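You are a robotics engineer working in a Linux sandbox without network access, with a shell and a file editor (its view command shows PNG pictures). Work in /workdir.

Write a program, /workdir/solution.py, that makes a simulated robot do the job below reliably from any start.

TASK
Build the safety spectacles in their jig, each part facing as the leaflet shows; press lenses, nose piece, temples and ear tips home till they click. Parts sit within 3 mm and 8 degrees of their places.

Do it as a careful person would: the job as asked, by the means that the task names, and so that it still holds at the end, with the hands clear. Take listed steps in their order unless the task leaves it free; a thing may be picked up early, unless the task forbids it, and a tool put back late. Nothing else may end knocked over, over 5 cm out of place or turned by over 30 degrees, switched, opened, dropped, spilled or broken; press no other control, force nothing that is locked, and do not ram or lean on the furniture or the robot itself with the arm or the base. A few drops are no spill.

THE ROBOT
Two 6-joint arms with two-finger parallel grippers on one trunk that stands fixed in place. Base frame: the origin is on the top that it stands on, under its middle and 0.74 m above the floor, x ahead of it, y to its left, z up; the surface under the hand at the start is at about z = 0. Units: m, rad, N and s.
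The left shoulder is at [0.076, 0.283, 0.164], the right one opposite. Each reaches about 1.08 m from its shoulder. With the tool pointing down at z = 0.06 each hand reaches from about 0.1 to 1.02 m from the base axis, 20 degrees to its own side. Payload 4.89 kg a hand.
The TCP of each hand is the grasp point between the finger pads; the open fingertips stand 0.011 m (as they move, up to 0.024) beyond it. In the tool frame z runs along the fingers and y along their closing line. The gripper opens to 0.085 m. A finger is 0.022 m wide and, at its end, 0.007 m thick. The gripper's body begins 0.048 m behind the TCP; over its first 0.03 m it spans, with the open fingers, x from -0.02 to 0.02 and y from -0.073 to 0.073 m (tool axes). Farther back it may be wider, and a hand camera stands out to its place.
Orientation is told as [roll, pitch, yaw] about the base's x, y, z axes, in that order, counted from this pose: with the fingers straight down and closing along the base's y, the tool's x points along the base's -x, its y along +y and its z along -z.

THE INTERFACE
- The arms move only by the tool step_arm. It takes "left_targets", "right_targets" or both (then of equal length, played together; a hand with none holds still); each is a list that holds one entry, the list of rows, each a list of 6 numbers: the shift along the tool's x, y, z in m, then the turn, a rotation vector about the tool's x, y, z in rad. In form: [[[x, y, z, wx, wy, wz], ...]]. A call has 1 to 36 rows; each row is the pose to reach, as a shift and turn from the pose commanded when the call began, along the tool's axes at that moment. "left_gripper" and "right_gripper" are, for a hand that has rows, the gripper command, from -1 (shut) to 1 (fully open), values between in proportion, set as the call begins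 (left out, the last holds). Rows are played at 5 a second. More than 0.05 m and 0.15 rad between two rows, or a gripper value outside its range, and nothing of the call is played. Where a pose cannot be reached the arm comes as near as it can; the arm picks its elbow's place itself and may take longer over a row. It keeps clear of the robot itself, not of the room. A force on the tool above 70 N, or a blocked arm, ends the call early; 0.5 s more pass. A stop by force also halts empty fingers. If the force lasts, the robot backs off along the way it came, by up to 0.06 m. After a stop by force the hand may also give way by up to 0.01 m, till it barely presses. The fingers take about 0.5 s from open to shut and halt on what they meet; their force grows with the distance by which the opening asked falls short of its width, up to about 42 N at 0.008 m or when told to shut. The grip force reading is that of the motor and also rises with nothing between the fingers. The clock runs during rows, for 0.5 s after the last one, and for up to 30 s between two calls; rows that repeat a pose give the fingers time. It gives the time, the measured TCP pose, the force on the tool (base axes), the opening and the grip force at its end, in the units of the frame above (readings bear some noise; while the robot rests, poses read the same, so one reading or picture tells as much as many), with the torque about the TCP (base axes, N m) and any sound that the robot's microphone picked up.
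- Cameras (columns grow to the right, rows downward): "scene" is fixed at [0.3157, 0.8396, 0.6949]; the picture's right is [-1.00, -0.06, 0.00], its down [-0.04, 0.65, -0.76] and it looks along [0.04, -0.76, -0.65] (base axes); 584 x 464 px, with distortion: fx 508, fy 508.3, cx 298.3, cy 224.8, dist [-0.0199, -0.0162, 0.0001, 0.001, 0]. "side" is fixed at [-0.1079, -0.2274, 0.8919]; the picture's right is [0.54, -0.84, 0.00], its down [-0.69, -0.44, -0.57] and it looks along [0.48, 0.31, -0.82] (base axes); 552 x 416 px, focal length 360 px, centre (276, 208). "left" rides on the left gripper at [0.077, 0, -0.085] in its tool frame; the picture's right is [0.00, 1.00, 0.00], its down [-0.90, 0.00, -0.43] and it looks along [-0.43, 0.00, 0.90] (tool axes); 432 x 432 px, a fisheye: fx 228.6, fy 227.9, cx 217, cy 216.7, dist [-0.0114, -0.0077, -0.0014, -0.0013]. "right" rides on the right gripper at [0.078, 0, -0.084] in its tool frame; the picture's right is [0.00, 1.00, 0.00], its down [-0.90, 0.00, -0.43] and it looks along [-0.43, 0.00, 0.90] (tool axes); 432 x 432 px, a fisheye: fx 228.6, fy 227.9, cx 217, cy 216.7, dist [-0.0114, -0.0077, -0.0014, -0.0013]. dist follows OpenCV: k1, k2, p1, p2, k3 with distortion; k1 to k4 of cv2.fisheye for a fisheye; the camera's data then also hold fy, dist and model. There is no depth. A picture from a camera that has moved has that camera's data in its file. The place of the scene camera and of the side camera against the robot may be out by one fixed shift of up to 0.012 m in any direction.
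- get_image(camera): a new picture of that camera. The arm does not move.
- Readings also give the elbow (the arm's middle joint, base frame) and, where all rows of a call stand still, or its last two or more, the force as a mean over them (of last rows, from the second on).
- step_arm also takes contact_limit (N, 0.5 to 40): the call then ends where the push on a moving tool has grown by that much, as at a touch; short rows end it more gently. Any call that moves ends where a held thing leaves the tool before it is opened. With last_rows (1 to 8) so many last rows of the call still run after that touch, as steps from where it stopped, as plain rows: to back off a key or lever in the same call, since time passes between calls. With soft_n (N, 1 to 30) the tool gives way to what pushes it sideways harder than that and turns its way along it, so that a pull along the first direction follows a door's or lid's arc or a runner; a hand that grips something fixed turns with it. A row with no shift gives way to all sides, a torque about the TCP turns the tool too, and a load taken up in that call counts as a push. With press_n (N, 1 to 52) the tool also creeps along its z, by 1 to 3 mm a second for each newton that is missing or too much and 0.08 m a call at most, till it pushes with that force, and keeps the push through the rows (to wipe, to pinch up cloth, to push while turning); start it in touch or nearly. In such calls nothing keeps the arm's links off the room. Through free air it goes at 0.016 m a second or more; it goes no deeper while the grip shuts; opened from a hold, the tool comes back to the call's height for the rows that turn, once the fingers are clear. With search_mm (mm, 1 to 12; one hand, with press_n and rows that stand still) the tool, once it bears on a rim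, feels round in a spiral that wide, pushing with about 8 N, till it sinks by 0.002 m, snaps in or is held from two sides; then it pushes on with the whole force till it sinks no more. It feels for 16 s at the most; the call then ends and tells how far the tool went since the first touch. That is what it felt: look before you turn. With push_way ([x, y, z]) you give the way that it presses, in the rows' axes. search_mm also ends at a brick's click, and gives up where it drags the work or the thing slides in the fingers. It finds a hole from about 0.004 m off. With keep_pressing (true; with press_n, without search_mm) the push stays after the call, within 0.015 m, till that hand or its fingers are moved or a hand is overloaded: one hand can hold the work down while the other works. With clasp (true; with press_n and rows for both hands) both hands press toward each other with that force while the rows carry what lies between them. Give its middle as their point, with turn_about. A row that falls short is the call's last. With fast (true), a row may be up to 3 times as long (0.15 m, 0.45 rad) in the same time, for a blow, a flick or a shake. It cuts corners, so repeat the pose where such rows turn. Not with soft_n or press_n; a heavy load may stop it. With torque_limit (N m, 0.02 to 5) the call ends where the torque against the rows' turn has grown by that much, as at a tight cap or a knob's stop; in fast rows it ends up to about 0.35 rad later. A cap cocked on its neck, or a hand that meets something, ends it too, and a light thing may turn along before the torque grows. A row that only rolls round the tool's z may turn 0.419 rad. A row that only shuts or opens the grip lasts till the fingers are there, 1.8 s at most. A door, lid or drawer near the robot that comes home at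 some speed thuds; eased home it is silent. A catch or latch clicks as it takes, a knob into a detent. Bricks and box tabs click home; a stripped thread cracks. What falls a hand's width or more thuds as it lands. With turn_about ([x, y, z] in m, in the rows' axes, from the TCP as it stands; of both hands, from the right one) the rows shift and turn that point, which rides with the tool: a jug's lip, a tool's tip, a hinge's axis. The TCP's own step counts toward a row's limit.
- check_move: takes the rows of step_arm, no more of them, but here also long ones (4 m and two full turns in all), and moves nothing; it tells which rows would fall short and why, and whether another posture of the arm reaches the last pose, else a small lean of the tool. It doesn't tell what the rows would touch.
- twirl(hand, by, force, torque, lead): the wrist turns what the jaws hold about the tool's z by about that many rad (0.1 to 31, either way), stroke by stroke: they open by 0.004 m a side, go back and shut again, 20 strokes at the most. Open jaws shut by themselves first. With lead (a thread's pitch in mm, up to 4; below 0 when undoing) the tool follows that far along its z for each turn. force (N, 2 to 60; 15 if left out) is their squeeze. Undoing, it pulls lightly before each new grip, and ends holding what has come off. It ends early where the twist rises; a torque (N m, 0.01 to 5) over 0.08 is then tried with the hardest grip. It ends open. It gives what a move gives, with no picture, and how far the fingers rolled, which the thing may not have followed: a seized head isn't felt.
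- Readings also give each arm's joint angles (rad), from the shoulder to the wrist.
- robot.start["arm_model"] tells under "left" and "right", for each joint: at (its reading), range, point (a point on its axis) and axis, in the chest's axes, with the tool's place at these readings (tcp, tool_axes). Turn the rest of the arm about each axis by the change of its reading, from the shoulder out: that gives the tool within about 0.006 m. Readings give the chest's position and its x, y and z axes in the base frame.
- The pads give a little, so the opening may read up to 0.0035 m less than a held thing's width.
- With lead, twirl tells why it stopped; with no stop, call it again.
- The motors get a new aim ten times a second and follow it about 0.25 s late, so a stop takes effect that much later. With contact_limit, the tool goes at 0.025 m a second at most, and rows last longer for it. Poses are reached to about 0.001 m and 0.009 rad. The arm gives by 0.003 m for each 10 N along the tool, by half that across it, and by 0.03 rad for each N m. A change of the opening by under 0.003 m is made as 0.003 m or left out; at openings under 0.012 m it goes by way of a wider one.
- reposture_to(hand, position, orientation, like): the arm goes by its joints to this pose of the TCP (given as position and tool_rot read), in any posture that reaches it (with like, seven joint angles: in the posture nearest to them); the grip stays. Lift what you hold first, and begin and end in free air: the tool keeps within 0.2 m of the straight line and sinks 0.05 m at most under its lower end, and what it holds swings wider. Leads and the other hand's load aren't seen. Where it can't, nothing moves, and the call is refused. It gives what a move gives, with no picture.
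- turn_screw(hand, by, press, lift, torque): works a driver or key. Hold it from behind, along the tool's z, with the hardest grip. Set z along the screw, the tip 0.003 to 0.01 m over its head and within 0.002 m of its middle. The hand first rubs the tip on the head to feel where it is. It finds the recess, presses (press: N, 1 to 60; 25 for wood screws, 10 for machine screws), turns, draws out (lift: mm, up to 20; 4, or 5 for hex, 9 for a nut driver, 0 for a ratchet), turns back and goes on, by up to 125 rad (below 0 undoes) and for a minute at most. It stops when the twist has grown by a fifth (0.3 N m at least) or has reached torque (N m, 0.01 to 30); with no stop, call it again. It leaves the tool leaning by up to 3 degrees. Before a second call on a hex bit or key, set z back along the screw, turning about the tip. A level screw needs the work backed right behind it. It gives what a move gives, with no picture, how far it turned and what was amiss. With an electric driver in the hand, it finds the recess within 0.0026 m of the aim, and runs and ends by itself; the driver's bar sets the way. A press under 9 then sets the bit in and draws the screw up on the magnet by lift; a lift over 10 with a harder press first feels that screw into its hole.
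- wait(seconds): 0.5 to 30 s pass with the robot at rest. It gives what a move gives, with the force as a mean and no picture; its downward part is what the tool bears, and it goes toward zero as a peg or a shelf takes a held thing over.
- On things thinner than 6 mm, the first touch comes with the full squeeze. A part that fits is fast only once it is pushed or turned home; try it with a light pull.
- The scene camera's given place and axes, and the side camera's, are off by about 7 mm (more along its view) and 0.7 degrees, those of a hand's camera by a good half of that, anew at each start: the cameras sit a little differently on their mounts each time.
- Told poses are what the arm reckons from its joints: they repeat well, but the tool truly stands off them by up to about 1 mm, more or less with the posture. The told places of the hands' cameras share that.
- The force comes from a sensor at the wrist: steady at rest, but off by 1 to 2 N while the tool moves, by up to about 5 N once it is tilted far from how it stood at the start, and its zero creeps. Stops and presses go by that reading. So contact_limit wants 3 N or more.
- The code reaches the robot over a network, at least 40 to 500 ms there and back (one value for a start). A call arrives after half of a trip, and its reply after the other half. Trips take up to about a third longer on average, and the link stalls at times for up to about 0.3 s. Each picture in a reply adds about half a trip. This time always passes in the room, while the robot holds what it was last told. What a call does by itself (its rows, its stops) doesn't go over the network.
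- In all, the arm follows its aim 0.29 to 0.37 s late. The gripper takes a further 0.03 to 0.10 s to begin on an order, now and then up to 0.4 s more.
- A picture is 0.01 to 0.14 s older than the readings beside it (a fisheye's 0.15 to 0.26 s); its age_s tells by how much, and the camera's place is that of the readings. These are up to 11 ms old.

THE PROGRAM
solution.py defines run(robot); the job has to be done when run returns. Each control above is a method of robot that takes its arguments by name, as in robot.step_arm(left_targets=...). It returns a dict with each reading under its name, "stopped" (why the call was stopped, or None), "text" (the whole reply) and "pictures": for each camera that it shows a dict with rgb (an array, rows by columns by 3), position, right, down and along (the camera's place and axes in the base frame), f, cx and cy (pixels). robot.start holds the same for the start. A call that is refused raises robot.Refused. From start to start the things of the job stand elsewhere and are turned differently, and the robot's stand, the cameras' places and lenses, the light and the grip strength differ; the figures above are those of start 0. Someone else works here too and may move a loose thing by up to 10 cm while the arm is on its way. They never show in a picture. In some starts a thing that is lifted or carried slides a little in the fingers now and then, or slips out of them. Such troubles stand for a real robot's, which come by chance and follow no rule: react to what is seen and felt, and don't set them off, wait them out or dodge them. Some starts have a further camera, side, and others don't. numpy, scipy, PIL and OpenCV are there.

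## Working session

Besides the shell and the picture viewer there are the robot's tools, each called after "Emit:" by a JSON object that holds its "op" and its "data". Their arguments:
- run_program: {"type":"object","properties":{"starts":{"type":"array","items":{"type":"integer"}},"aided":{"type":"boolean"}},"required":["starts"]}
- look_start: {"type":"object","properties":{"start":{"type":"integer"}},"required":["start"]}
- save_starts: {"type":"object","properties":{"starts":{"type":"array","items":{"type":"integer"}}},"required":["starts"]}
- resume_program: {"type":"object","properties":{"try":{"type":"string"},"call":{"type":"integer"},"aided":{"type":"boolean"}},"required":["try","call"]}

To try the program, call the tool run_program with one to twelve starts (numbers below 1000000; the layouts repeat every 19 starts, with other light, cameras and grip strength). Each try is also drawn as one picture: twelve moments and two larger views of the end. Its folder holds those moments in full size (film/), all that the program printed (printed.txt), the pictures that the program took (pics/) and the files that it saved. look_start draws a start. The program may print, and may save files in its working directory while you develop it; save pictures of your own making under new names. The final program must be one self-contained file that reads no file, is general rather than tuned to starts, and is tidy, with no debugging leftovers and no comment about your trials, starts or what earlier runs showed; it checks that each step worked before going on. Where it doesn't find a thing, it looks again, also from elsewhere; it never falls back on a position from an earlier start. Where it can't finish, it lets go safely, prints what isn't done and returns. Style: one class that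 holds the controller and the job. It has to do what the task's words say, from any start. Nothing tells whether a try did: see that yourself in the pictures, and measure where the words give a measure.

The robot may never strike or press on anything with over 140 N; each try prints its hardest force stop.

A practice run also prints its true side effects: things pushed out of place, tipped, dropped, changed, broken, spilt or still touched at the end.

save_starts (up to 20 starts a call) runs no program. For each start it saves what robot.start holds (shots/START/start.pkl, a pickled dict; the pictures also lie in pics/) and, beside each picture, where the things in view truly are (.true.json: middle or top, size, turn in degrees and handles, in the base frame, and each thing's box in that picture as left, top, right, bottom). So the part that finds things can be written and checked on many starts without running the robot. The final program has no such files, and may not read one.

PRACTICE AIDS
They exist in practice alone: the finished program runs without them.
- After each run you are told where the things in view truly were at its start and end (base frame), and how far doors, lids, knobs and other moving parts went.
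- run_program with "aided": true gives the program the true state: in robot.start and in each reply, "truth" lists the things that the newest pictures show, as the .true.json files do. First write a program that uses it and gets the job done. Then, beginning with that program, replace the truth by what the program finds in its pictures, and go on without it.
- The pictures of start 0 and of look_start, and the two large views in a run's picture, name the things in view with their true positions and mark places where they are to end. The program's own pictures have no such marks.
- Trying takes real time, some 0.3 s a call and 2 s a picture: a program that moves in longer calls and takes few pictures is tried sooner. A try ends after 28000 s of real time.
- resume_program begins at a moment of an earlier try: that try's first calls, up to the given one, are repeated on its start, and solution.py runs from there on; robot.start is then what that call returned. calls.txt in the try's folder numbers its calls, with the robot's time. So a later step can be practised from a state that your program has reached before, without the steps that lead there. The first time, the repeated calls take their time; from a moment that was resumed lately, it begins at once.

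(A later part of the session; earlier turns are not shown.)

```bash
cd /workdir; sed -n 330,570p src/30_vision.py
```

```text
        if (own * view.open).sum() > 1500:
            over -= np.clip(np.median(over[own * view.open > 0]), -0.03, 0.03)
        possible = grown(own, 2) | (green > 0.15) * (surface == 0)
        excess = np.where(possible, np.minimum(excess, over), excess)
    smoke = (ramp(excess - 0.3 * np.maximum(green - 0.25, 0), 0.025, 0.06) * ramp(light - excess, 0.45, 0.25)
             * ramp(grown(cool, 2), 0.5, 0.3))
    closed = cv2.morphologyEx(smoke, cv2.MORPH_CLOSE, cv2.getStructuringElement(cv2.MORPH_ELLIPSE, (21, 21)))
    view.maps["smoke"] = np.where((light > 0.3) & (green < 0.15) & (behind == 0), closed, smoke)


def without(view, colour, explained, blanked):
    """A copy of a view in which explained things have lost a colour and blanked ones don't count."""
    copy = SimpleNamespace(**vars(view))
    copy.maps = view.maps | {colour: view.maps[colour] * (1 - cover(view, explained, 2))}
    copy.open = view.open * (1 - cover(view, blanked, 3))
    return copy


def within(points, boxes, margin):
    inside = np.zeros(len(points), bool)
    for T, half in boxes:
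        inside |= (np.abs(apply(inverse(T), points)) < half + margin).all(1)
    return inside


def lumps(views, colour, low, high, step, boxes):
    """The groups of points in space that have a colour in the views and lie outside the boxes."""
    grid = lattice(low, np.add(high, step), step)
    points = grid.reshape(-1, 3)
    rough = votes(views, colour, grid[::3, ::3, ::3] + step, radius=2 * step)[0] > 0.3
    likely = np.flatnonzero(rough[np.ix_(*(np.arange(size) // 3 for size in grid.shape[:3]))])
    likely = likely[votes(views, colour, points[likely])[0] > 0.3]
    likely = likely[~within(points[likely], boxes, 0.002)]
    share, count = votes(views, colour, points[likely], boxes)
    filled = np.zeros(len(points), bool)
    filled[likely] = share * count > np.maximum(0.65 * count, min(1.4, 0.65 * len(views)))
    labels = ndimage.label(filled.reshape(grid.shape[:3]), np.ones((3, 3, 3)))[0].ravel()[filled]
    points, sizes = points[filled].astype(float), np.bincount(labels, minlength=1)[1:]
    return [points[labels == label] for label in np.argsort(-sizes)[:80] + 1 if sizes[label - 1] * step ** 3 > 1.5e-7]


def patch(view, colour, lump, step, boxes):
    """The pixels of a colour that belong to a lump, and those near it in which it could be seen."""
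    uv = np.rint(project(view, lump)).astype(int)
    uv = uv[((uv >= 0) & (uv < view.open.shape[::-1])).all(1)]
    near = np.zeros(view.open.shape, np.uint8)
    near[uv[:, 1], uv[:, 0]] = 1
    distance = norm(lump.mean(0) - view.camera[:3, 3])
    away = cv2.distanceTransform(1 - near, cv2.DIST_L2, 3) * distance / view.focal[0]
    shown = (away < 0.03) & (view.open > 0)
    lines = sight_lines(view, np.argwhere(shown)[:, ::-1]) @ view.camera[:3, :3].T
    stop = np.minimum(distance, (view.camera[2, 3] - np.percentile(lump[:, 2], 30)) / np.maximum(-lines[:, 2], 0.05))
    shown[shown] = ~hidden(view.camera[:3, 3], view.camera[:3, 3] + lines * stop[:, None], boxes)
    return np.float32(view.maps[colour]) * (away < 1.6 * step) * shown, shown


def grazing_planes(view, area, shown):
    """Planes through the camera that touch a patch of pixels from all sides, as (normal, offset)."""
    labels = ndimage.label(area > 0.5)[0]
    sizes = np.bincount(labels[labels > 0], minlength=1)
    uv = np.argwhere((sizes > 0.15 * sizes.max())[labels])[:, ::-1]
    if len(uv) < 8:
        return np.zeros((0, 4))
    lines = sight_lines(view, uv) @ view.camera[:3, :3].T
    sight, *across = np.linalg.svd(lines.mean(0)[None])[2]
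    sight = sight * np.sign(sight @ lines[0])
    angle = np.arange(20) * np.pi / 10
    sides = np.column_stack([np.cos(angle), np.sin(angle)]) @ across
    extent = lines @ sides.T / (lines @ sight)[:, None]
    normals = sides - (extent.max(0) + 0.3 / view.focal[0])[:, None] * sight
    u, v = uv[extent.argmax(0)].T
    normals = normals[cv2.erode(shown.astype(np.uint8), np.ones((5, 5), np.uint8))[v, u] > 0]
    return np.column_stack([normals, normals @ view.camera[:3, 3]])


def wedge_in(corners, planes, turns):
    """For each rotation, the place at which the corners touch the planes best, and the misfit."""
    normals = planes[:, :3]
    wanted = planes[:, 3] - np.concatenate([(normals @ some @ corners.T).max(2)
                                            for some in np.array_split(turns, len(turns) // 500 + 1)])
    solve = np.linalg.pinv(normals).T
    places = wanted @ solve
    for _ in range(3):
        places += np.clip(wanted - places @ normals.T, -0.0015, 0.0015) @ solve
    return places, np.log1p(((wanted - places @ normals.T) / 0.0015) ** 2).mean(1)


def likely_poses(kind, planes):
    """Distinct poses in which a part fits between grazing planes: resting ones, then any."""
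    corners = np.concatenate(SHAPES[kind])
    corners = corners[ConvexHull(corners).vertices]
    random = np.random.default_rng(0)
    resting = np.array([(turn("z", yaw) @ rest)[:3, :3] for rest in RESTS[kind] for yaw in range(0, 360, 5)])
    free = Rotation.random(3000, random_state=random).as_matrix()
    for spread in (0.1, 0.04):
        best = free[np.argsort(wedge_in(corners, planes, free)[1])[:150]]
        free = Rotation.from_rotvec(random.normal(0, spread, (1500, 3))).as_matrix() @ np.repeat(best, 10, 0)
    found = []
    for turns in (resting, free):
        places, misfit = wedge_in(corners, planes, turns)
        for _ in range(5):
            best = misfit.argmin()
            found.append(pose(places[best], turns[best]))
            misfit[np.einsum("nij,ij->n", turns, turns[best]) > 2.75] = np.inf
    return found


def overlap(shape, T, views, patches):
    """The share that a shape's pixels and a lump's pixels have in common."""
    both = either = 1e-6
    for view, (area, shown) in zip(views, patches):
        covered = area[(silhouette(view, shape, T) > 0) & shown]
        scale = norm(T[:3, 3] - view.camera[:3, 3])
        both += scale * covered.sum()
        either += scale * (len(covered) + area.sum() - covered.sum())
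    return both / either


def rest_angle(kind, T):
    """Degrees from the nearest of a part's resting poses, and that pose's index."""
    angles = np.degrees(np.arccos(np.clip([rest[2, :3] @ T[2, :3] for rest in RESTS[kind]], -1, 1)))
    return angles.min(), angles.argmin()


def centre(kind, T):
    corners = np.concatenate(SHAPES[kind])
    return apply(T, (corners.min(0) + corners.max(0)) / 2)


def distinct(kind, found):
    """Scored poses of a part, best first, without those that lie on a better one."""
    found = sorted(found, key=lambda one: -one[0])
    return [(score, T) for rank, (score, T) in enumerate(found)
            if all(norm(centre(kind, T) - centre(kind, better)) > 0.012 for _, better in found[:rank])]


def through_lump(lump, views, boxes):
    """Poses of a temple that runs through a lump, which may be no more than a stretch of it."""
    axis = np.linalg.svd(lump - lump.mean(0), full_matrices=False)[2][0]
    points = lump.mean(0) + np.arange(-115, 116)[:, None] * MM * axis
    share, count = votes(views, "faint", points, boxes, 0.0015)
    first = np.convolve((2 * share - 1) * np.minimum(count, 1), np.ones(116), "valid").argmax()
    across = np.cross(axis, (0.0, 1e-3, 1.0))
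    across /= norm(across)
    return [pose(points[first + end], np.column_stack([across, np.cross(way, across), way])) @ turn("z", roll)
            @ shift(y=-0.0015) for end, way in ((0, axis), (115, -axis)) for roll in (90, -90, 0, 180)]


def recognise(kind, lump, step, views, boxes, stands):
    """The pose of a part that explains a lump best, with a score from 0 to 1.

    Stands are poses in which a fixture could be holding it, each with a bonus to its score.
    """
    shape, colour = SHAPES[kind], COLOURS[kind]
    rods = through_lump(lump, views, boxes) if kind == "temple" and norm(np.ptp(lump, axis=0)) > 0.025 else []
    lump = np.concatenate([lump] + [apply(T, np.arange(116)[:, None] * MM * (0, 0, 1)) for T in rods[:1]])
    patches = [patch(view, colour, lump, step, boxes) for view in views]
    planes = np.concatenate([grazing_planes(view, *one) for view, one in zip(views, patches)])
    if len(planes) < 16 or np.linalg.svd(planes[:, :3])[1][-1] < 0.3:
        return 0.0, None
    areas = np.array([area.sum() for area, _ in patches])
    best = [views[index] for index in np.argsort(-areas)[:8] if areas[index] > 8]

    def merit(T):
        sunk = ramp(-apply(T, np.concatenate(shape))[:, 2].min(), 0.003, 0.01)
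        angle, rest = rest_angle(kind, T)
        return overlap(shape, T, views, patches) + (0.04 if rest else 0.08) * ramp(angle, 20, 5) - 0.3 * sunk

    guesses = [(T, (2, 2, 0.5, 0.5, 0.5, 1), bonus) for T, bonus in stands
               if norm(centre(kind, T) - lump.mean(0)) < 0.03]
    guesses += [(T, (3, 3, 3, 6, 6, 6), 0.0) for T in sorted(likely_poses(kind, planes) + rods, key=merit)[-4:]]
    results = []
    for T, spread, bonus in guesses:
        found = fit(shape, colour, T, best, freedom(T, spread, pose(centre(kind, T))), boxes, (4, 3, 2))
        results.append((0.6 * merit(found.pose) + 0.4 * found.support + bonus, found.pose))
    return max(results, key=lambda result: result[0])


def stripe(views, T, boxes):
    """How much brighter a temple at T is where its stripe belongs than on the other half of that face."""
    total, count = 0.0, 3.0
    for view in views:
        facing = (view.camera - T)[:3, 3] @ T[:3, 0] / norm((view.camera - T)[:3, 3])
        points = apply(T, MM * np.array([(2.2 * np.sign(facing), y, z) for y in (2.5, -2.5) for z in range(10, 37, 2)]))
        uv = project(view, points)
        seen = (sample(view.open, uv) * ~hidden(view.camera[:3, 3], points, boxes)).reshape(2, -1).min(0) * facing ** 2
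        total += seen @ np.subtract(*sample(view.maps["light"], uv).reshape(2, -1))
        count += seen.sum()
    return total / count


def by_stripe(views, T, boxes):
    """Of the four poses in which a temple looks much as at T, that which its outline and stripe bear out."""
    middle = shift(0, 0.0012, 0.0575) @ turn("x", -1.3)
    alike = [T] + [T @ middle @ turn(axis, 180) @ inverse(middle) for axis in "xyz"]
    fits = [fit(SHAPES["temple"], "striped", other, views, freedom(other, (1, 1, 1, 1, 1, 1), other @ middle), boxes,
                (3, 2)) for other in alike]
    merits = [2 * found.support + np.clip(stripe(views, found.pose, boxes), -0.4, 0.4) for found in fits]
    best = np.argmax(np.add(merits, (0.2, 0, 0, 0)))
    return fits[best].pose if best else T


def laid_flat(T):
    """The pose of a lying temple, rolled onto its nearer face: pictures tell little of its roll."""
    roll = np.degrees(np.arctan(T[2, 1] / (T[2, 0] + 1e-9)))
    return T @ shift(y=0.0015) @ turn("z", roll) @ shift(y=-0.0015) if tilt(T) > 40 > abs(roll) else T


def find_sleeve(views, T, boxes):
    """A score and a pose for a shield on the temple at T, from the stretch in which the temple's blue is hidden."""
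    heights = np.arange(0, 116) * MM
    axis = np.column_stack([0 * heights, np.interp(heights, (0.03, 0.088), (-0.001, 0.0025)), heights])
    share, count = votes(views, "blue", apply(T, axis), boxes)
    covered = np.where(count > 0.5, 1 - 2 * share, 0)
    scores = [covered[low + 2:low + 18].mean() - covered[low + 26:low + 36].mean() - 0.004 * low for low in range(80)]
    return max(scores) / 2, T @ shift(z=heights[np.argmax(scores)])


def creaminess(views, T):
    """How bright and warm the top of a plate at T is, against the mat."""
    points = apply(T, lattice((-0.07, -0.06, 0.012), (0.07, 0.06, 0.012), 0.01).reshape(-1, 3))
    return np.median(np.concatenate([
        sample(view.maps["light"] - 3 * view.maps["cool"], uv)[sample(view.open, uv) > 0.9]
        for view in views for uv in [project(view, points)]]))


def find_clutter(views):
    """Boxes round whatever is left standing on the mat in the views."""
    grid = lattice((*TABLE[0], 0.008), (*TABLE[1], 0.2), 0.012)
    share, count = votes(views, "solid", grid, radius=0)
    filled = np.cumprod((share > 0.8) & (count > 1.5), axis=2).sum(2)
    boxes = []
    for i, j in itertools.product(range(0, filled.shape[0], 3), range(0, filled.shape[1], 3)):
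        tile = filled[i:i + 3, j:j + 3]
        if (tile > 0).sum() > 1:
            cells = grid[i:i + 3, j:j + 3, 0][tile > 0]
            low, high = cells.min(0) - 0.008, cells.max(0) + (0.008, 0.008, 0.012 * tile.max())
            boxes.append((pose((low + high) / 2), (high - low) / 2))
    return boxes
```

```bash
cd /workdir; sed -n 1,480p src/40_robot.py
```

```text
# ---------------------------------------------------------------- the robot and its job

class SpectacleBuilder:
    """Finds the parts with the hand cameras and builds them into the frame, one by one.

    A step that goes wrong raises RuntimeError; build then looks at the table again and repeats it.
    """

    def __init__(self, robot):
        self.robot, self.reading = robot, robot.start
        chest = np.array(robot.start["chest position"])
        self.arms = {hand: arm_build(robot.start["arm_model"][hand], chest) for hand in HANDS}
        self.aims = {hand: self.tool(hand) for hand in HANDS}
        self.openings = {hand: WIDEST for hand in HANDS}
        self.mounts = {hand: np.eye(4) for hand in HANDS}
        self.things, self.frame, self.jig, self.held = [], None, None, None
        self.clutter = solids(np.eye(4), [block(300, 900, -900, 900, 0, 268)])
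        self.refused, self.mirages, self.doubted = [], [], np.eye(4)
        self.snapped, self.surveys, self.random = False, 0, np.random.default_rng(0)

    # ------------------------------------------------------------ moving

    def tool(self, hand):
        axes = Rotation.from_euler("xyz", self.reading[hand + "_tool_rot"]).as_matrix()
        return pose(self.reading[hand + "_position"], axes) @ DOWN

    def force(self, hand):
        """The upward force on a tool."""
        return self.reading[hand + "_contact_force"][2]

    def rows(self, hand, poses):
        """Poses as the rows of a call, with turns that run on past half a turn."""
        rows = [untwist(inverse(self.aims[hand]) @ T) for T in poses]
        for before, row in zip(rows, rows[1:]):
            whole = 2 * np.pi * row[3:] / (norm(row[3:]) + 1e-12)
            row[3:] = min((row[3:] + count * whole for count in (0, -1, 1)), key=lambda one: norm(one - before[3:]))
        return {hand + "_targets": [[row.tolist() for row in rows]]}

    def play(self, hand, poses, **limits):
        """Plays poses as rows and tells whether they ran to their end without a stop."""
        for first in range(0, len(poses), 20):
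            some = poses[first:first + 20]
            self.reading = self.robot.step_arm(
                **self.rows(hand, some), **{hand + "_gripper": 2 * self.openings[hand] / WIDEST - 1}, **limits)
            for sound in re.findall(r"\b(snap|pop)\b", self.reading["text"]):
                self.snapped = sound == "snap"
            short = "out of reach" in self.reading["text"] and gap(self.tool(hand), some[-1])[0] > 0.003
            self.aims[hand] = self.tool(hand) if self.reading["stopped"] or short else some[-1]
            self.check_hold()
            if self.reading["stopped"]:
                return False
            if short:
                raise RuntimeError(f"the {hand} hand cannot get there")
        return True

    def check_hold(self):
        plan = self.held
        if plan and not self.snapped and (self.reading[plan.hand + "_width"] < 0.5 * plan.width
                                          or "left the tool" in (self.reading["stopped"] or "")):
            self.forget(plan.part)
            self.held = None
            raise RuntimeError(f"the {plan.part.kind} slipped out of the fingers")

    def move(self, hand, poses):
        """Plays poses in free air and checks that the tool arrives."""
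        done = self.play(hand, poses + poses[-1:] * 2)
        distance, angle = gap(self.tool(hand), poses[-1])
        if distance > 0.003:
            self.aims[hand] = self.tool(hand)
        if not done or distance > 0.015 or angle > 3:
            raise RuntimeError(f"the {hand} hand was held up on its way")

    def line(self, hand, T, stride=0.015):
        self.move(hand, straight(self.aims[hand], T, stride))

    def rise(self, hand, height, stride=0.01):
        self.line(hand, shift(z=height) @ self.aims[hand], stride)

    def feel(self, hand, T, stride, force=4):
        """Moves straight to T and tells whether a touch ended the move before."""
        return not self.play(hand, straight(self.aims[hand], T, stride) + [T], contact_limit=force)

    def descend(self, hand, T, height):
        """Feels its way from where the tool reads to a height over T, which takes up the joints' play."""
        self.aims[hand] = self.tool(hand)
        return self.feel(hand, shift(z=height) @ T, 0.004)

    def set_fingers(self, hand, opening):
        if opening != self.openings[hand]:
            self.openings[hand] = opening
            self.play(hand, [self.aims[hand]] * 3)

    # ------------------------------------------------------------ keeping clear

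    def boxes(self, *skipped):
        """Boxes round all that is known to stand on the table."""
        return [box for thing in self.things if not any(thing is other for other in skipped)
                for box in solids(thing.pose, BULK[thing.kind])]

    def body(self, hand, T, opening):
        return np.concatenate([link_balls(posture(self.arms[hand], T).links), carry(T, hand_balls(opening))])

    def space(self, hand, *skipped, other_at=None):
        """What a hand has to keep clear of, with the other hand at other_at or where it is."""
        other = OTHER[hand]
        table = solids(np.eye(4), [block(-100, 1200, -1200, 1200, -100, 0)])
        body = self.body(other, self.aims[other] if other_at is None else other_at, self.openings[other])
        return SimpleNamespace(hand=hand, pack=packed(table + TRUNK + self.clutter + self.boxes(*skipped)),
                               other=np.concatenate([body[body[:, 3] > 0.005], body[::23]]))

    def room(self, space, T, balls):
        """How much nearer to anything a hand's balls at T and its arm might be; below zero if too near."""
        arm = posture(self.arms[space.hand], T)
        if arm.room < 0 or any(hand == space.hand and norm((T - bad)[:3, 3]) < 0.012 and norm(T - bad) < 0.3
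                               for hand, bad in self.refused):
            return -0.05
        hand, wrist, upper = carry(T, balls), link_balls(arm.links[5:]), link_balls(arm.links[2:5])
        moving = np.concatenate([hand[hand[:, 3] > 0.005], wrist])
        return min(clearance(hand, space.pack), clearance(np.concatenate([wrist, upper]), space.pack) - 0.003,
                   apart(moving, link_balls(arm.links[:3])) - 0.028, clearance(moving, POLE_PACK) - 0.026,
                   apart(np.concatenate([moving, upper]), space.other) - 0.03, 0.2 * (arm.room - 0.04),
                   *(norm((apply(T, (0, 0, 0.024)) - one.base)[:2]) - 0.107 for one in self.arms.values()))

    def route(self, space, end, balls, margin=0.012):
        """Poses that lead a hand to end, clear of everything and permitted by the robot, or None."""
        arm, start = self.arms[space.hand], self.aims[space.hand]
        ends = [(T[:3, 3], self.room(space, T, balls)) for T in (start, end)]

        def needed(T):
            return min([margin] + [room - 0.001 + max(0.12, -12 * room) * max(0, norm(T[:3, 3] - place) - 0.02)
                                  for place, room in ends])

        def through(*stops):
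            way = [stops[0]]
            for stop in stops[1:]:
                if max(gap(way[-1], stop)) > 1e-4:
                    way += swing(arm, way[-1], stop)[:-1] + [stop]
            fine = [T for before, after in zip(way, way[1:]) for T in straight(before, after, 0.02)]
            clear = all(self.room(space, T, balls) >= needed(T) for first in (2, 0, 1, 3) for T in fine[first::4])
            return way if clear else None

        def ways():
            top = max(start[2, 3], end[2, 3])
            for height in (top, top + 0.04, top + 0.09, max(top, 0.26), max(top, 0.34)):
                yield through(start, *(shift(z=height - T[2, 3]) @ T for T in (start, end)), end)
            random, trees = self.random, ([[start]], [[end]])
            for side in (0, 1) * 100:
                branch = trees[side][-1 - int(len(trees[side]) * random.random() ** 2)]
                outward = (0.36, -0.15 * arm.side, 0.3) - branch[-1][:3, 3]
                step = [*(random.normal(0, 0.04, 3) + 0.6 * random.random() * outward),
                        *random.normal(0, 0.25, 3) * random.integers(2)]
                if leg := through(branch[-1], nudge(branch[-1], step)):
                    trees[side].append(branch + leg[1:])
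                    other = min(trees[1 - side], key=lambda way: norm(way[-1] - leg[-1]) - 0.02 * len(way))
                    if link := through(leg[-1], other[-1]):
                        yield (trees[side][-1] + link[1:] + other[-2::-1])[::1 - 2 * side]

        if ends[1][1] < -0.002:
            return None
        found = (way[1:] or [end] for way in ways() if way)
        return next((way for way in itertools.islice(found, 6) if self.permitted(space.hand, way)), None)

    def permitted(self, hand, poses):
        """Asks the robot whether it would play poses, and remembers the first that it would not."""
        poses = poses[::-1][::(len(poses) + 35) // 36][::-1]
        refusal = re.search(r"row (\d+):", self.robot.check_move(**self.rows(hand, poses))["text"])
        if refusal:
            self.refused.append((hand, poses[int(refusal[1]) - 1]))
        return not refusal

    def travel(self, hand, T, required=True):
        """Takes a hand, with what it holds, to T by a clear way and tells whether there was one."""
        space, balls = self.space(hand), hand_balls(self.openings[hand])
        if self.held and self.held.hand == hand:
            kind = self.held.part.kind
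            points = apply(inverse(self.held.tool), skin(kind)[::5])
            sagged = points - SAG[kind] * T[2, :3]
            balls = np.concatenate([hand_balls(self.held.width), specks(points), specks(sagged)])
            space = self.space(hand, self.held.part)
        for margin in (0.012, 0.008, 0.005, 0.003, 0.003) if required else (0.012,):
            if way := self.route(space, T, balls, margin):
                self.move(hand, way)
                return True
        if required:
            raise RuntimeError(f"no clear way for the {hand} hand")
        return False

    def parking(self, hand, part=None):
        """Where a hand waits while the other one deals with a part."""
        near = part and norm((centre(part.kind, part.pose) - self.arms[hand].base)[:2]) < 0.33
        return (TUCKED if near else PARKED)[hand]

    def park(self, hand, part=None):
        T = self.parking(hand, part)
        if gap(self.aims[hand], T)[0] > 0.02 and not self.travel(hand, T, required=False):
            self.travel(OTHER[hand], PARKED[OTHER[hand]])
            self.travel(hand, T)

    # ------------------------------------------------------------ looking

    def look(self, hand):
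        """A view from a hand's camera; fingers that hold a part are left to screens."""
        picture = self.robot.get_image(camera=hand)["pictures"][hand]
        balls = {side: self.body(side, self.tool(side), self.reading[side + "_width"]) for side in HANDS}
        if self.held:
            balls[self.held.hand] = balls[self.held.hand][balls[self.held.hand][:, 3] > 0.005]
        view = make_view(picture, np.concatenate([TRUNK_BALLS, *balls.values()]))
        view.hand = hand
        self.settle([view])
        return view

    def screens(self, *skipped):
        """Boxes round all that may hide something from a camera."""
        fingers = solids(self.tool(self.held.hand), finger_blocks(self.held.width)) if self.held else []
        return self.boxes(*skipped) + TRUNK + fingers

    def settle(self, views):
        """Brings views into line with what is known of the cameras and the plates."""
        for view in views:
            seat_view(view, self.mounts[view.hand])
            shade_view(view, self.all_of("jig", "holder", "lens rest"))

    def all_of(self, *kinds, built=None):
        return [thing for thing in self.things if thing.kind in kinds and built in (None, thing.seat is not None)]

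    def add(self, kind, T):
        self.things.append(SimpleNamespace(kind=kind, pose=T, seat=None, score=1.0))
        return self.things[-1]

    def forget(self, part):
        self.things = [thing for thing in self.things if thing is not part]

    def look_round(self, hand, thing, count, earlier=(), face=None, distance=0.13, slants=(12, 32, 50)):
        """Close views of a thing from well spread directions, by choice along the axis face."""
        self.set_fingers(hand, WIDEST)
        space, balls, screens = self.space(hand), hand_balls(WIDEST), self.screens(thing)
        target, points = centre(thing.kind, thing.pose), skin(thing.kind)
        points = apply(thing.pose, points[::len(points) // 60])
        options, views = [], []
        for yaw, slant, farther in itertools.product(range(-180, 180, 30), slants, (0, 0.05, 0.11)):
            T = hand_pose(target, yaw, slant - 17)
            back = apply(turn("z", yaw) @ turn("y", -slant), (0, 0, 1.0))
            T[:3, 3] += back * (distance + farther) - T[:3, :3] @ CAMERA
            if self.room(space, T, balls) > 0.012:
                blocked = hidden(apply(T, CAMERA), points, screens).mean()
                facing = 0 if face is None else min(abs(back @ face), 0.6)
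                options.append((T, back, facing - 5 * farther - 1.5 * blocked))
        seen_from = [view.camera[:3, 3] - target for view in earlier]

        def worth(option):
            T, back, merit = option
            novelty = min([1.1] + [np.arccos(np.clip(back @ way / norm(way), -1, 1)) for way in seen_from])
            rolls = [posture(self.arms[hand], one).joints[5] for one in (T, self.aims[hand])]
            return merit + novelty - 0.05 * abs(rolls[0] - rolls[1])

        for _ in range(count + 6):
            if options and len(views) < count:
                T, back, _ = options.pop(int(np.argmax([worth(option) for option in options])))
                if self.travel(hand, T, required=False):
                    views.append(self.look(hand))
                    seen_from.append(back)
        return views

    def overview(self):
        """Views of the whole table from above by both hands, from other places each time."""
        views, aside = [], (0.0, 0.04, -0.04)[self.surveys % 3]
        self.surveys += 1
        for hand in sorted(HANDS, key=lambda hand: self.aims[hand][2, 3]):
            self.park(OTHER[hand])
            side = -self.arms[hand].side
            for x, y, yaw, lean in ((0.36, 0.36, 0, -15), (0.27, 0.1, -20, -5), (0.42, 0.1, -165, -8),
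                                    (0.42, 0.3, -135, -12)):
                T = hand_pose((x + aside / 2, side * (y - aside), 0.3), side * (yaw + 400 * abs(aside)), lean)
                if self.travel(hand, T, required=False):
                    self.set_fingers(hand, WIDEST)
                    views.append(self.look(hand))
        return views

    def calibrate(self, hand, views):
        """Finds how a camera sits on its hand, from its views of the frame."""
        views = [view for view in views if view.hand == hand]
        shape, T = SHAPES["frame"], self.frame.pose
        found = fit(shape, "blue", T, views, freedom(T, (15, 15, 0, 0, 0, 5)), (), (14, 10, 7, 5, 3, 2, 2),
                    [0.005, 0.005, 0.01, 0.01, 0.01, 0.01])
        self.note("calib", found, self.frame)
        if found.support < 0.4:
            raise RuntimeError(f"the {hand} camera does not see the frame clearly")
        self.mounts[hand] = self.mounts[hand] @ found.mount
        self.jig.pose = found.pose @ shift(z=-JIG_HEIGHT)
        self.place_frame(found.pose)
        self.settle(views)

    def place_frame(self, T):
        self.frame.pose = T
        for thing in self.things:
            if thing.seat is not None:
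                thing.pose = T @ thing.seat

    def get_bearings(self):
        """Finds the frame, calibrates both cameras on it and takes stock of the table."""
        self.things = []
        views = self.overview()
        self.frame, self.jig = self.add("frame", np.eye(4)), self.add("jig", np.eye(4))
        for hand in HANDS:
            own = [view for view in views if view.hand == hand]
            self.frame.pose = find_frame(own)
            self.calibrate(hand, own)
        self.take_stock(views)
        for hand in HANDS[::-1]:
            self.park(OTHER[hand])
            views += self.look_round(hand, self.frame, 4, distance=0.125)
            self.calibrate(hand, views)
        self.take_stock(views)
        self.look_closer()

    def take_stock(self, views):
        """Finds the leaflet, the plates, the loose parts and other obstacles in views of the table."""
        earlier = [(part.kind, min(part.score, 0.45), part.pose) for part in self.all_of(*HOLDS, built=False)]
        self.things = [self.frame, self.jig] + self.all_of(*HOLDS, built=True)
        leaflet = self.add("leaflet", find_leaflet(views))
        taken = solids(self.jig.pose, BULK["jig"][:1])
        taken += solids(leaflet.pose @ turn("x", 27), [block(-220, 220, 0, 400, 0, 1)])
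        plates = []
        for _ in range(3):
            score, T = find_plate(views, taken)
            found = fit(SHAPES["holder"][:1], "solid", T, views, freedom(T, (5, 5, 0, 0, 0, 3)), self.boxes(),
                        (8, 6, 4, 2, 2))
            cardboard = creaminess(views, T) > 1.3
            plates.append((score + found.support - 0.3 * cardboard, found.pose))
            taken += solids(T, BULK["holder"][:1])
        plates = [T for _, T in sorted(plates, key=lambda plate: -plate[0])[:2]]
        for kind, T in zip(("lens rest", "holder"), sorted(plates, key=lambda T: creaminess(views, T))):
            self.add(kind, self.facing_on(T))
        self.settle(views)
        self.gather(views, *TABLE, earlier)
        self.clutter = find_clutter([without(view, "solid", self.things, ()) for view in views]) + self.backdrop()

    def gather(self, views, low, high, earlier):
        """Takes as the loose parts the likeliest of the earlier (kind, score, pose) and of what views show in an area."""
        self.things = [thing for thing in self.things if thing.kind not in HOLDS or thing.seat is not None]
        for kind in ("lens", "ear tip", "nose piece", "temple", "side shield"):
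            if wanted := sum(step == kind for step, _ in self.steps_left()):
                found = [(score - 0.3 * sum(other == kind and norm(centre(kind, T) - place) < 0.02
                                            for other, place in self.mirages), T)
                         for score, T in self.search(kind, views, (*low, 0.002), high, 0.004)]
                for score, T in distinct(kind, found + [one[1:] for one in earlier if one[0] == kind])[:wanted]:
                    self.add(kind, T).score = score

    def look_closer(self):
        """Searches the fixtures from close by, as long as a part is missing or doubtful."""
        for plate in self.all_of("holder") + self.all_of("jig", "lens rest"):
            loose = [(part.kind, part.score, part.pose) for part in self.all_of(*HOLDS, built=False)]
            if sum(score > 0.55 for _, score, _ in loose) < len(self.steps_left()):
                hand = min(HANDS, key=lambda hand: norm(self.arms[hand].base - plate.pose[:3, 3]))
                self.park(OTHER[hand])
                if views := self.look_round(hand, plate, 4, distance=0.2):
                    self.gather(views, plate.pose[:2, 3] - 0.12, plate.pose[:2, 3] + 0.12, loose)

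    def backdrop(self):
        """A box over all that lies behind the leaflet, where the hands have nothing to do."""
        return solids(shift(x=self.all_of("leaflet")[0].pose[0, 3]), [block(190, 700, -900, 900, 0, 330)])

    def facing_on(self, T):
        """Of the two headings of a thing that looks alike from both ends, that nearer to the frame's."""
        return T if T[:3, 0] @ self.frame.pose[:3, 0] > 0 else T @ turn("z", 180)

    def sockets(self, kind):
        """The poses in which the holder keeps parts of a kind."""
        return [holder.pose @ socket for holder in self.all_of("holder") for socket in SOCKETS.get(kind, ())]

    def search(self, kind, views, low, high, step, skipped=None):
        """Scored poses, best first, at which the views show a part that is not known yet."""
        colour = COLOURS[kind]
        akin = [thing for thing in self.things if thing is not skipped and COLOURS.get(thing.kind) in AKIN[colour]]
        views = [without(view, colour, akin, self.all_of("leaflet")) for view in views]
        boxes = self.screens(skipped)
        sockets = self.sockets(kind)
        stands = [(T @ turn("z", yaw), bonus) for T in sockets for yaw, bonus in ((0, 0.1), (180, 0.05))]
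        stands += [(skipped.pose, 0.0)] if skipped else []

        def inside(T):
            return ((T[:2, 3] > low[:2]) & (T[:2, 3] < high[:2])).all()

        standing = [apply(T, skin(kind)[::4]) for T in sockets if inside(T)]
        likely = [lump for lump in lumps(views, colour, low, (*high[:2], TALLEST[kind]), step, boxes)
                  if np.ptp(lump, axis=0).max() < 0.05 + np.ptp(skin(kind), axis=0).max()
                  and (kind == "temple" or self.supported(kind, lump))
                  and all(norm((lump.mean(0) - arm.base)[:2]) > 0.1 for arm in self.arms.values())]
        found = [recognise(kind, lump, step, views, boxes, stands) for lump in likely[:16] + standing]
        if kind == "side shield":
            found += [find_sleeve(views, temple.pose, self.screens(skipped, temple))
                      for temple in self.all_of("temple", built=True) if inside(temple.pose)
                      and all(gap(temple.pose, other.pose)[0] > 0.01 for other in self.all_of(kind, built=True))]
        return distinct(kind, [(score, T) for score, T in found
                               if score > 0.3 and self.supported(kind, apply(T, skin(kind)))])

    def supported(self, kind, points):
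        """Whether a part's points reach down to the table or a fixture, or else hang on a temple."""
        temples = [box for temple in self.all_of("temple") for box in solids(temple.pose, BULK["temple"])]
        return points[:, 2].min() < 0.048 or kind != "temple" and within(points, temples, 0.006).any()

    def examine(self, hand, part):
        """Measures a loose part in close views, which it returns."""
        kind, middle, views = part.kind, centre(part.kind, part.pose), []
        face = part.pose[:3, 0] if kind in ("side shield", "temple", "ear tip") else None
        reach, distance = (0.075, 0.17) if kind == "temple" else (0.05, 0.13)
        for count in (3, 2):
            views += self.look_round(hand, part, count, views, face, distance)
            found = self.search(kind, views, (*(middle[:2] - reach), 0.001), middle + reach, 0.0025, part)
            found = [(score - 4 * norm(centre(kind, T) - middle), score, T) for score, T in found if score > 0.55]
            if found:
                _, part.score, T = max(found, key=lambda one: one[0])
                part.pose = by_stripe(views, T, self.screens(part)) if kind == "temple" else T
                self.refine(part, views)
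                return views
        self.forget(part)
        self.mirages.append((kind, middle))
        raise RuntimeError(f"the {kind} is not where it was seen")

    def refine(self, part, views):
        """Fits a loose part's pose closely to views.

        One that is all but level is taken to rest on its support, and one in the holder to share its heading.
        """
        kind = part.kind
        usual = {"lens": self.facing_on, "temple": laid_flat}.get(kind, np.copy)
        T = usual(part.pose)
        middle, (angle, rest) = pose(centre(kind, T)), rest_angle(kind, T)
        lean, swivel = (0.3 if angle < 5 else 4), 4
        if angle < 5:
            levelling = twist([0, 0, 0, *np.cross(T[:3, :3] @ RESTS[kind][rest][2, :3], (0, 0, 1))])
            T = middle @ levelling @ inverse(middle) @ T
            for socket in self.sockets(kind):
                off = (heading(socket) - heading(T) + 90) % 180 - 90
                if gap(socket, T)[0] < 0.012 and abs(off) < 12:
                    T, swivel = T @ turn("z", off), 0.2
        T = usual(fit(SHAPES[kind], COLOURS[kind], T, views, freedom(T, (2, 2, 2, lean, lean, swivel), middle),
                      self.screens(part), (4, 3, 2, 2)).pose)
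        part.pose = shift(z=max(0, -0.0005 - apply(T, skin(kind))[:, 2].min())) @ T

    def fit_frame(self, views, starts=RIDES[:1]):
        """Fits the frame and its temples, which have a little play in the jig, to views.

        A single view from the side tells little about depth, so it is trusted less.
        """
        T, temples = in_jig(self.jig.pose), self.all_of("temple", built=True)
        steepness = sum((view.camera - T)[2, 3] / gap(view.camera, T)[0] for view in views)
        trust = 1.0 if steepness > 0.75 else 0.2
        shape = SHAPES["frame"] + [apply(temple.seat, piece) for temple in temples for piece in SHAPES["temple"]]
        lean = 0.3 if temples else 0.1
        ways, screens = freedom(T, (1.5, 1.5, 0.7, lean, lean, 0.7)), self.screens(self.frame, self.jig, *temples)
        found = max((fit(shape, "striped", T @ start, views, trust * ways, screens) for start in starts),
                    key=lambda one: one.support)
        self.note("frame", found, self.frame)
        if found.count > 100 and found.support < 0.07:
            raise RuntimeError("the frame is not where it was")
        return found.pose

    # ------------------------------------------------------------ choosing a grip

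    def passable(self, space, T, opening, height):
        """Whether a hand can come straight down to T from a height."""
        balls = hand_balls(opening)
        return all(self.room(space, shift(z=z) @ T, balls) > 0.0004
                   for z in np.linspace(0, height, int(height / 0.02) + 2))

    def choose_grip(self, part, start, ends, height, spaces, options):
        """The best hand and grip of the options to take a part from start and lower it from a height to an end."""
        def cost(option):
            grip, roll, spare, end = option
            return (grip.cost + roll / 900 - 100 * spare + gap(start, end)[1] / 120 + 5 * (end - ends[0])[2, 3]
                    + sum(((180 - tilt(T @ grip.tool)) / 40) ** 2 for T in (start, end)))

        failures = collections.Counter()
        for option in sorted(itertools.product(options, (0, 180), (2 * SPARE, SPARE), ends), key=cost):
            grip, roll, spare, end = option
            tool, short = grip.tool @ turn("z", roll), (end - ends[0])[2, 3]
            for space in spaces:
```

```bash
cd /workdir; sed -n 481,760p src/40_robot.py
```

```text
                key = space.hand, grip.group, roll, spare, id(end)
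                if failures[key] < 3:
                    opening, release = (wide_enough(part.kind, T, grip, extra) for T, extra in ((start, spare), (end, SPARE)))
                    if (self.passable(space, start @ tool, opening, APPROACH[part.kind])
                            and self.passable(space, end @ tool, release, height - short)):
                        return SimpleNamespace(
                            hand=space.hand, part=part, tool=tool, width=grip.width, opening=opening, release=release,
                            end=end, short=short, height=height - short, low=start[2, :3] @ grip.up > 0.9,
                            cost=cost(option), building=True)
                    failures[key] += 1
        return None

    def table_poses(self, part, goal, rest):
        """Poses on free spots of the table in which a part could rest on its way to the goal."""
        kind, size = part.kind, np.ptp(skin(part.kind), axis=0).max()
        around = packed(TRUNK + self.clutter + self.boxes(part))
        spots = [spot for spot in lattice((0.18, -0.34, 0.03), (0.46, 0.34, 0.03), 0.04).reshape(-1, 3)
                 if clearance(np.array([[*spot, 0.01 + size / 2]]), around) > 0.03]
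        spots.sort(key=lambda spot: norm(2 * spot - goal[:3, 3] - part.pose[:3, 3])
                   - 4 * clearance(np.array([[*spot[:2], 0.1, 0.09]]), around))
        for spot, yaw in itertools.product(spots[:15:3], (0, 45, -45, 90, -90, 135, -135, 180)):
            T = turn("z", heading(goal) + yaw) @ rest
            T[:3, 3] = (spot - centre(kind, T)) * [1, 1, 0]
            yield shift(z=-apply(T, skin(kind))[:, 2].min()) @ T

    def plan(self, part, goal, hands):
        """A grip that takes a part to its goal or, failing that, to a better place to take it from."""
        kind, start = part.kind, shift(z=0.0012) @ part.pose
        height = RIM[kind] + SAG[kind] + 0.03
        spaces = [self.space(hand, part, other_at=self.parking(OTHER[hand], part)) for hand in hands]
        pack, goal = spaces[0].pack, shift(z=CATCH[kind] * (kind == "lens")) @ goal
        builders = roomy(kind, goal, [grip for grip in grips(kind) if grip.builds], pack)
        ends = [goal] + {"lens": [goal @ turn("z", 180)], "side shield": [shift(z=0.04) @ goal]}.get(kind, [])
        direct = self.choose_grip(part, start, ends, height, spaces, roomy(kind, start, builders, pack))
        if direct:
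            return direct
        takers, rests = roomy(kind, start, grips(kind), pack), RESTS[kind][kind not in STANDING:]
        swivel = turn("z", self.random.uniform(-90, 90))
        detours = [(rest, True) for rest in rests] + [
            (swivel @ rest, False) for rest in sorted(rests, key=lambda rest: -rest[2, 2])]
        for rest, last in detours:
            for T in self.table_poses(part, goal, rest):
                now, later = roomy(kind, T, takers, pack), roomy(kind, T, builders, pack)
                if not now or last and not later:
                    break
                first = self.choose_grip(part, start, [T], 0.03 + SAG[kind], spaces, now)
                if first and (not last or self.choose_grip(part, T, ends, height, spaces, later)):
                    first.building = False
                    return first
        return None

    def confirm(self, plan):
        """Whether the hand has a way, which the robot permits, to both ends of a plan."""
        self.set_fingers(plan.hand, plan.opening)
        space = self.space(plan.hand, plan.part)
        for T, opening, height in ((plan.part.pose @ plan.tool, plan.opening, APPROACH[plan.part.kind]),
                                   (plan.end @ plan.tool, plan.release, plan.height)):
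            way = self.route(space, shift(z=height) @ T, hand_balls(opening))
            if way is None or not self.permitted(plan.hand, way + straight(way[-1], T)):
                self.refused.append((plan.hand, T))
                return False
        return True

    # ------------------------------------------------------------ handling

    def last_look(self, plan, views):
        """Takes the hand over a part and checks that it still lies as in the views; a doubt counts once for a place."""
        part, before = plan.part, plan.part.pose
        self.travel(plan.hand, shift(z=APPROACH[part.kind]) @ before @ plan.tool)
        view = self.look(plan.hand)
        there = fit(SHAPES[part.kind], COLOURS[part.kind], before, [view], freedom(before, (1.5, 1.5, 0.5, 1, 1, 2)),
                    self.screens(part), (4, 2))
        self.note("there", there, part)
        if there.count <= 20 or there.support > (0.15 if part.kind == "side shield" else 0.35):
            self.refine(part, views + [view])
        elif gap(self.doubted, before)[0] > 0.003:
            self.doubted = before
            self.forget(part)
            raise RuntimeError(f"the {part.kind} has moved")

    def pick(self, plan):
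        """Lowers the open fingers round a part, down to the table if it lies flat, and grips it."""
        hand, part = plan.hand, plan.part
        target, height = part.pose @ plan.tool, APPROACH[part.kind]
        plan.idle = self.force(hand)
        if self.descend(hand, target, 0.002 + 0.002 * plan.low) or self.feel(hand, shift(z=-0.003 * plan.low) @ target, 0.001):
            if self.height_over(hand, target) > 0.002:
                self.rise(hand, height)
                raise RuntimeError(f"the fingers met something by the {part.kind}")
        self.set_fingers(hand, 0.0)
        width = self.reading[hand + "_width"]
        self.note("grip", width=width, height=self.height_over(hand, target))
        if abs(width - plan.width) > min(0.003, 0.5 * plan.width):
            self.set_fingers(hand, plan.opening)
            self.rise(hand, height)
            raise RuntimeError(f"the grip on the {part.kind} missed")
        plan.tool, plan.origin = centred(inverse(part.pose) @ self.tool(hand), plan.tool, plan.width), part.pose
        self.held = plan

    def lift(self):
        """Lifts the gripped part; if it sticks, it is lowered again and let go."""
        plan = self.held
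        hand, kind, start = plan.hand, plan.part.kind, self.aims[plan.hand]
        self.rise(hand, 0.035, 0.006)
        if plan.idle - self.force(hand) > 2.2:
            self.feel(hand, start, 0.002, 10)
            self.let_go(APPROACH[kind])
            raise RuntimeError(f"the {kind} did not come along freely")
        if APPROACH[kind] > 0.035:
            self.rise(hand, APPROACH[kind] - 0.035)

    def shoves(self, part):
        """Ways to push a part with the shut fingers to where it can be gripped, best first: hand, start and step."""
        kind, points = part.kind, apply(part.pose, skin(part.kind))
        middle, around = points.mean(0), packed(TRUNK + self.clutter + self.boxes(part))

        def from_feet(step):
            return cdist((points[::5] + step)[:, :2], [arm.base[:2] for arm in self.arms.values()]).min() - 0.075

        def openness(step):
            return min(clearance(specks(points[::5] + step), around), from_feet(step))

        def cost(option):
            step, lean = option
            outside = np.maximum(np.abs((middle + step)[:2] - (0.33, 0)) - (0.12, 0.28), 0)
            return (0.1 * norm(step) + 0.5 * norm(outside) - min(openness(step), 0.03) - min(from_feet(step), 0.1)
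                    + abs(lean) / 2000 + 0.005 * self.random.random())

        least = min(openness(0), 0.002) - 0.002
        steps = [apply(turn("z", yaw), (length, 0, 0)) for yaw in range(0, 360, 10) for length in (0.03, 0.055, 0.085)]
        steps = [step for step in steps if all(openness(share * step) > least for share in np.arange(1, 9) / 8)]
        spaces = [self.space(hand, part, other_at=self.parking(OTHER[hand], part))
                  for hand in sorted(HANDS, key=lambda hand: norm(self.arms[hand].base - middle))]
        for step, lean in sorted(itertools.product(steps, (0, -25, 25, 45, -60)), key=cost):
            options = ((space.hand, start, step) for start in pushers(points, step, lean) for space in spaces
                       if all(self.room(space, T, hand_balls(0.0)) > 0.0004 for T in stroke(start, step)))
            option = next(options, None)
            if option and roomy(kind, shift(*0.9 * step[:2], 0.0012) @ part.pose, grips(kind), spaces[0].pack):
                yield option

    def shove(self, part):
        """Pushes a part to where it can be gripped, and tells whether there was a way to."""
        for hand, start, step in itertools.islice(self.shoves(part), 8):
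            self.park(OTHER[hand], part)
            self.set_fingers(hand, 0.0)
            way = stroke(start, step)
            if self.travel(hand, way[0], required=False) and self.permitted(hand, way):
                if self.descend(hand, start @ shift(z=-0.004), 0.001):
                    self.refused.append((hand, start))
                else:
                    if self.feel(hand, shift(z=-0.003) @ start, 0.001):
                        self.rise(hand, 0.0012)
                    self.feel(hand, shift(*step) @ self.aims[hand], 0.005, 6)
                    self.note("shove", x=step[0], y=step[1], went=norm((self.tool(hand) - start)[:2, 3]))
                    part.pose = shift(*(self.tool(hand) - start)[:2, 3]) @ part.pose
                    self.line(hand, shift(*-0.003 * step / norm(step)) @ self.aims[hand])
                self.line(hand, self.aims[hand] @ shift(z=-0.04))
                return True
        return False

    def seat_frame(self):
        """Tells whether the frame lies down in its jig, once it has been lifted off any stop that it rode on."""
        for tries_left in (3, 2, 1, 0):
            hands = sorted(HANDS, key=lambda hand: gap(self.aims[hand], self.frame.pose)[0])
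            self.park(hands[1])
            self.place_frame(self.fit_frame(self.look_round(hands[0], self.frame, 3, distance=0.18), RIDES))
            height = apply(self.frame.pose, np.concatenate(SHAPES["frame"]) * (1, 1, 0))[:, 2].max() - JIG_HEIGHT
            self.note("seated", high=height)
            if height < 0.0027 or not (tries_left and self.lift_frame_in(hands)):
                return height < 0.0027

    def lift_frame_in(self, hands):
        """Takes the frame by a part that has clicked in, if one can be gripped, and feels for its place in the jig."""
        for kind in ("nose piece", "temple", "ear tip", "lens"):
            for part in self.random.permutation(self.all_of(kind, built=True)):
                spaces = [self.space(hand, part, other_at=self.parking(OTHER[hand])) for hand in hands]
                builders = roomy(kind, part.pose, [grip for grip in grips(kind) if grip.builds], spaces[0].pack)
                if plan := self.choose_grip(part, part.pose, [part.pose], 0.02, spaces, builders):
                    self.park(OTHER[plan.hand])
                    self.set_fingers(plan.hand, plan.opening)
                    self.travel(plan.hand, shift(z=APPROACH[kind]) @ part.pose @ plan.tool)
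                    self.snapped = True
                    self.pick(plan)
                    self.rise(plan.hand, 0.006, 0.003)
                    goal = in_jig(self.jig.pose) @ part.seat @ plan.tool
                    self.line(plan.hand, shift(z=0.009) @ goal, 0.003)
                    any(height < 0.0015 for height in self.peck(goal, 0.005, PECKS[:12]))
                    self.let_go(APPROACH[kind])
                    self.place_frame(in_jig(self.jig.pose))
                    return True
        return False

    def let_go(self, height):
        """Opens the fingers a little and leaves straight up."""
        plan, self.held = self.held, None
        plan.part.pose = self.tool(plan.hand) @ inverse(plan.tool)
        self.set_fingers(plan.hand, plan.release)
        self.rise(plan.hand, height)

    def set_down(self, T):
        """Lowers the held part onto the place T and lets go of it; an upright rod goes back into its holder."""
        plan = self.held
        hand, kind, target = plan.hand, plan.part.kind, T @ plan.tool
        upright = kind not in STANDING and tilt(T) < 20
        self.travel(hand, shift(z=(0.045 if upright else 0.03) + SAG[kind]) @ target)
        if not (upright and kind == "temple" and any(height < 0.02 for height in self.peck(target, 0.024, PECKS))):
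            self.feel(hand, shift(z=0.005) @ target, 0.005)
        self.feel(hand, shift(z=-0.007) @ target, 0.001)
        self.let_go(APPROACH[kind])

    def seat_pose(self, kind, seat):
        """Where a part belongs: shields and tips follow the temple that they go on."""
        if kind in ("side shield", "ear tip"):
            temple = min(self.all_of("temple", built=True), key=lambda one: norm((one.seat - seat)[:2, 3]))
            return temple.pose @ inverse(temple.nominal) @ seat
        return self.frame.pose @ seat

    def fit_held(self, views, spread, starts=((0, 0, 0),)):
        """Fits the held part to views, letting it slide and swivel between the pads.

        Each start is so many mm aside, mm down and degrees round from where the part was gripped.
        """
        plan = self.held
        kind, pads = plan.part.kind, self.tool(plan.hand) @ shift(z=finger_reach(plan.width) - 0.004)
        akin = [thing for thing in self.all_of(kind) if thing is not plan.part]
        views, results = [without(view, COLOURS[kind], (), akin) for view in views], []
        down = -MM * pads[2, :3] * (1, 0, 1)
        for aside, drop, angle in starts:
            T = pads @ pose(drop * down + aside * np.cross((0, 1, 0), down)) @ turn("y", angle) @ inverse(pads) @ plan.part.pose
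            ways = freedom(T, (spread[0], 0.5, spread[0], 0.2, spread[1], 0.2), pads)
            results.append(fit(SHAPES[kind], COLOURS[kind], T, views, ways, self.screens(plan.part), (6, 4, 2, 2)))
        return max(results, key=lambda found: (2 * found.support - 1) * found.count)

    def hover(self, seat):
        """Brings the held part over its seat."""
        plan = self.held
        kind = plan.part.kind
        self.travel(plan.hand, shift(z=RIM[kind] + max(0.028, SAG[kind] + 0.02)) @ self.seat_pose(kind, seat) @ plan.tool)
        plan.part.pose = self.tool(plan.hand) @ inverse(plan.tool)

    def watch(self, seat):
        """Measures from the side, with the other hand's camera, whether the held part has slid between the pads."""
        plan = self.held
        self.hover(seat)
        watcher, tool = OTHER[plan.hand], self.tool(plan.hand)
        waiting = self.aims[watcher]
        views = self.look_round(watcher, plan.part, 2, (), tool[:3, 1], 0.17, (50, 65))
        if views:
            agreement = shift(*(self.frame.pose - self.fit_frame(views))[:3, 3])
            for view in views:
                view.camera = agreement @ view.camera
            drops = range(-8, 33, 8) if SAG[plan.part.kind] else (-4, 0, 4)
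            steady = self.fit_held(views, (1, 1))
            slid = self.fit_held(views, (4, 5), itertools.product((0,), drops, range(-24, 25, 8)))
            self.note("still", steady, plan.part)
            self.note("watch", slid, plan.part)
            if slid.support > max(0.4, steady.support + 0.08):
                plan.tool = inverse(slid.pose) @ tool
            self.travel(watcher, waiting)

    def line_up(self, seat):
        """Measures the held part and the frame under it with the hand's own camera; gives the tool's goal."""
        plan = self.held
        hand, part = plan.hand, plan.part
        self.hover(seat)
        views = [self.look(hand)]
        self.place_frame(self.fit_frame(views))
        steady = self.fit_held(views, (0.15, 0.15) if part.kind == "lens" else (0.5, 0.4))
        slid = self.fit_held(views, (3, 5), itertools.product((0, -4, 4), (0, 4), (0, -7, 7)))
        self.note("held", steady, part)
        self.note("slid", slid, part)
        found = slid if slid.support > steady.support + 0.15 else steady
        if found.support > 0.4:
            plan.tool = inverse(found.pose) @ self.tool(hand)
        return self.seat_pose(part.kind, seat) @ plan.tool

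    def height_over(self, hand, goal):
        return self.tool(hand)[2, 3] - goal[2, 3]

    def press(self, hand, travel, most=50):
```

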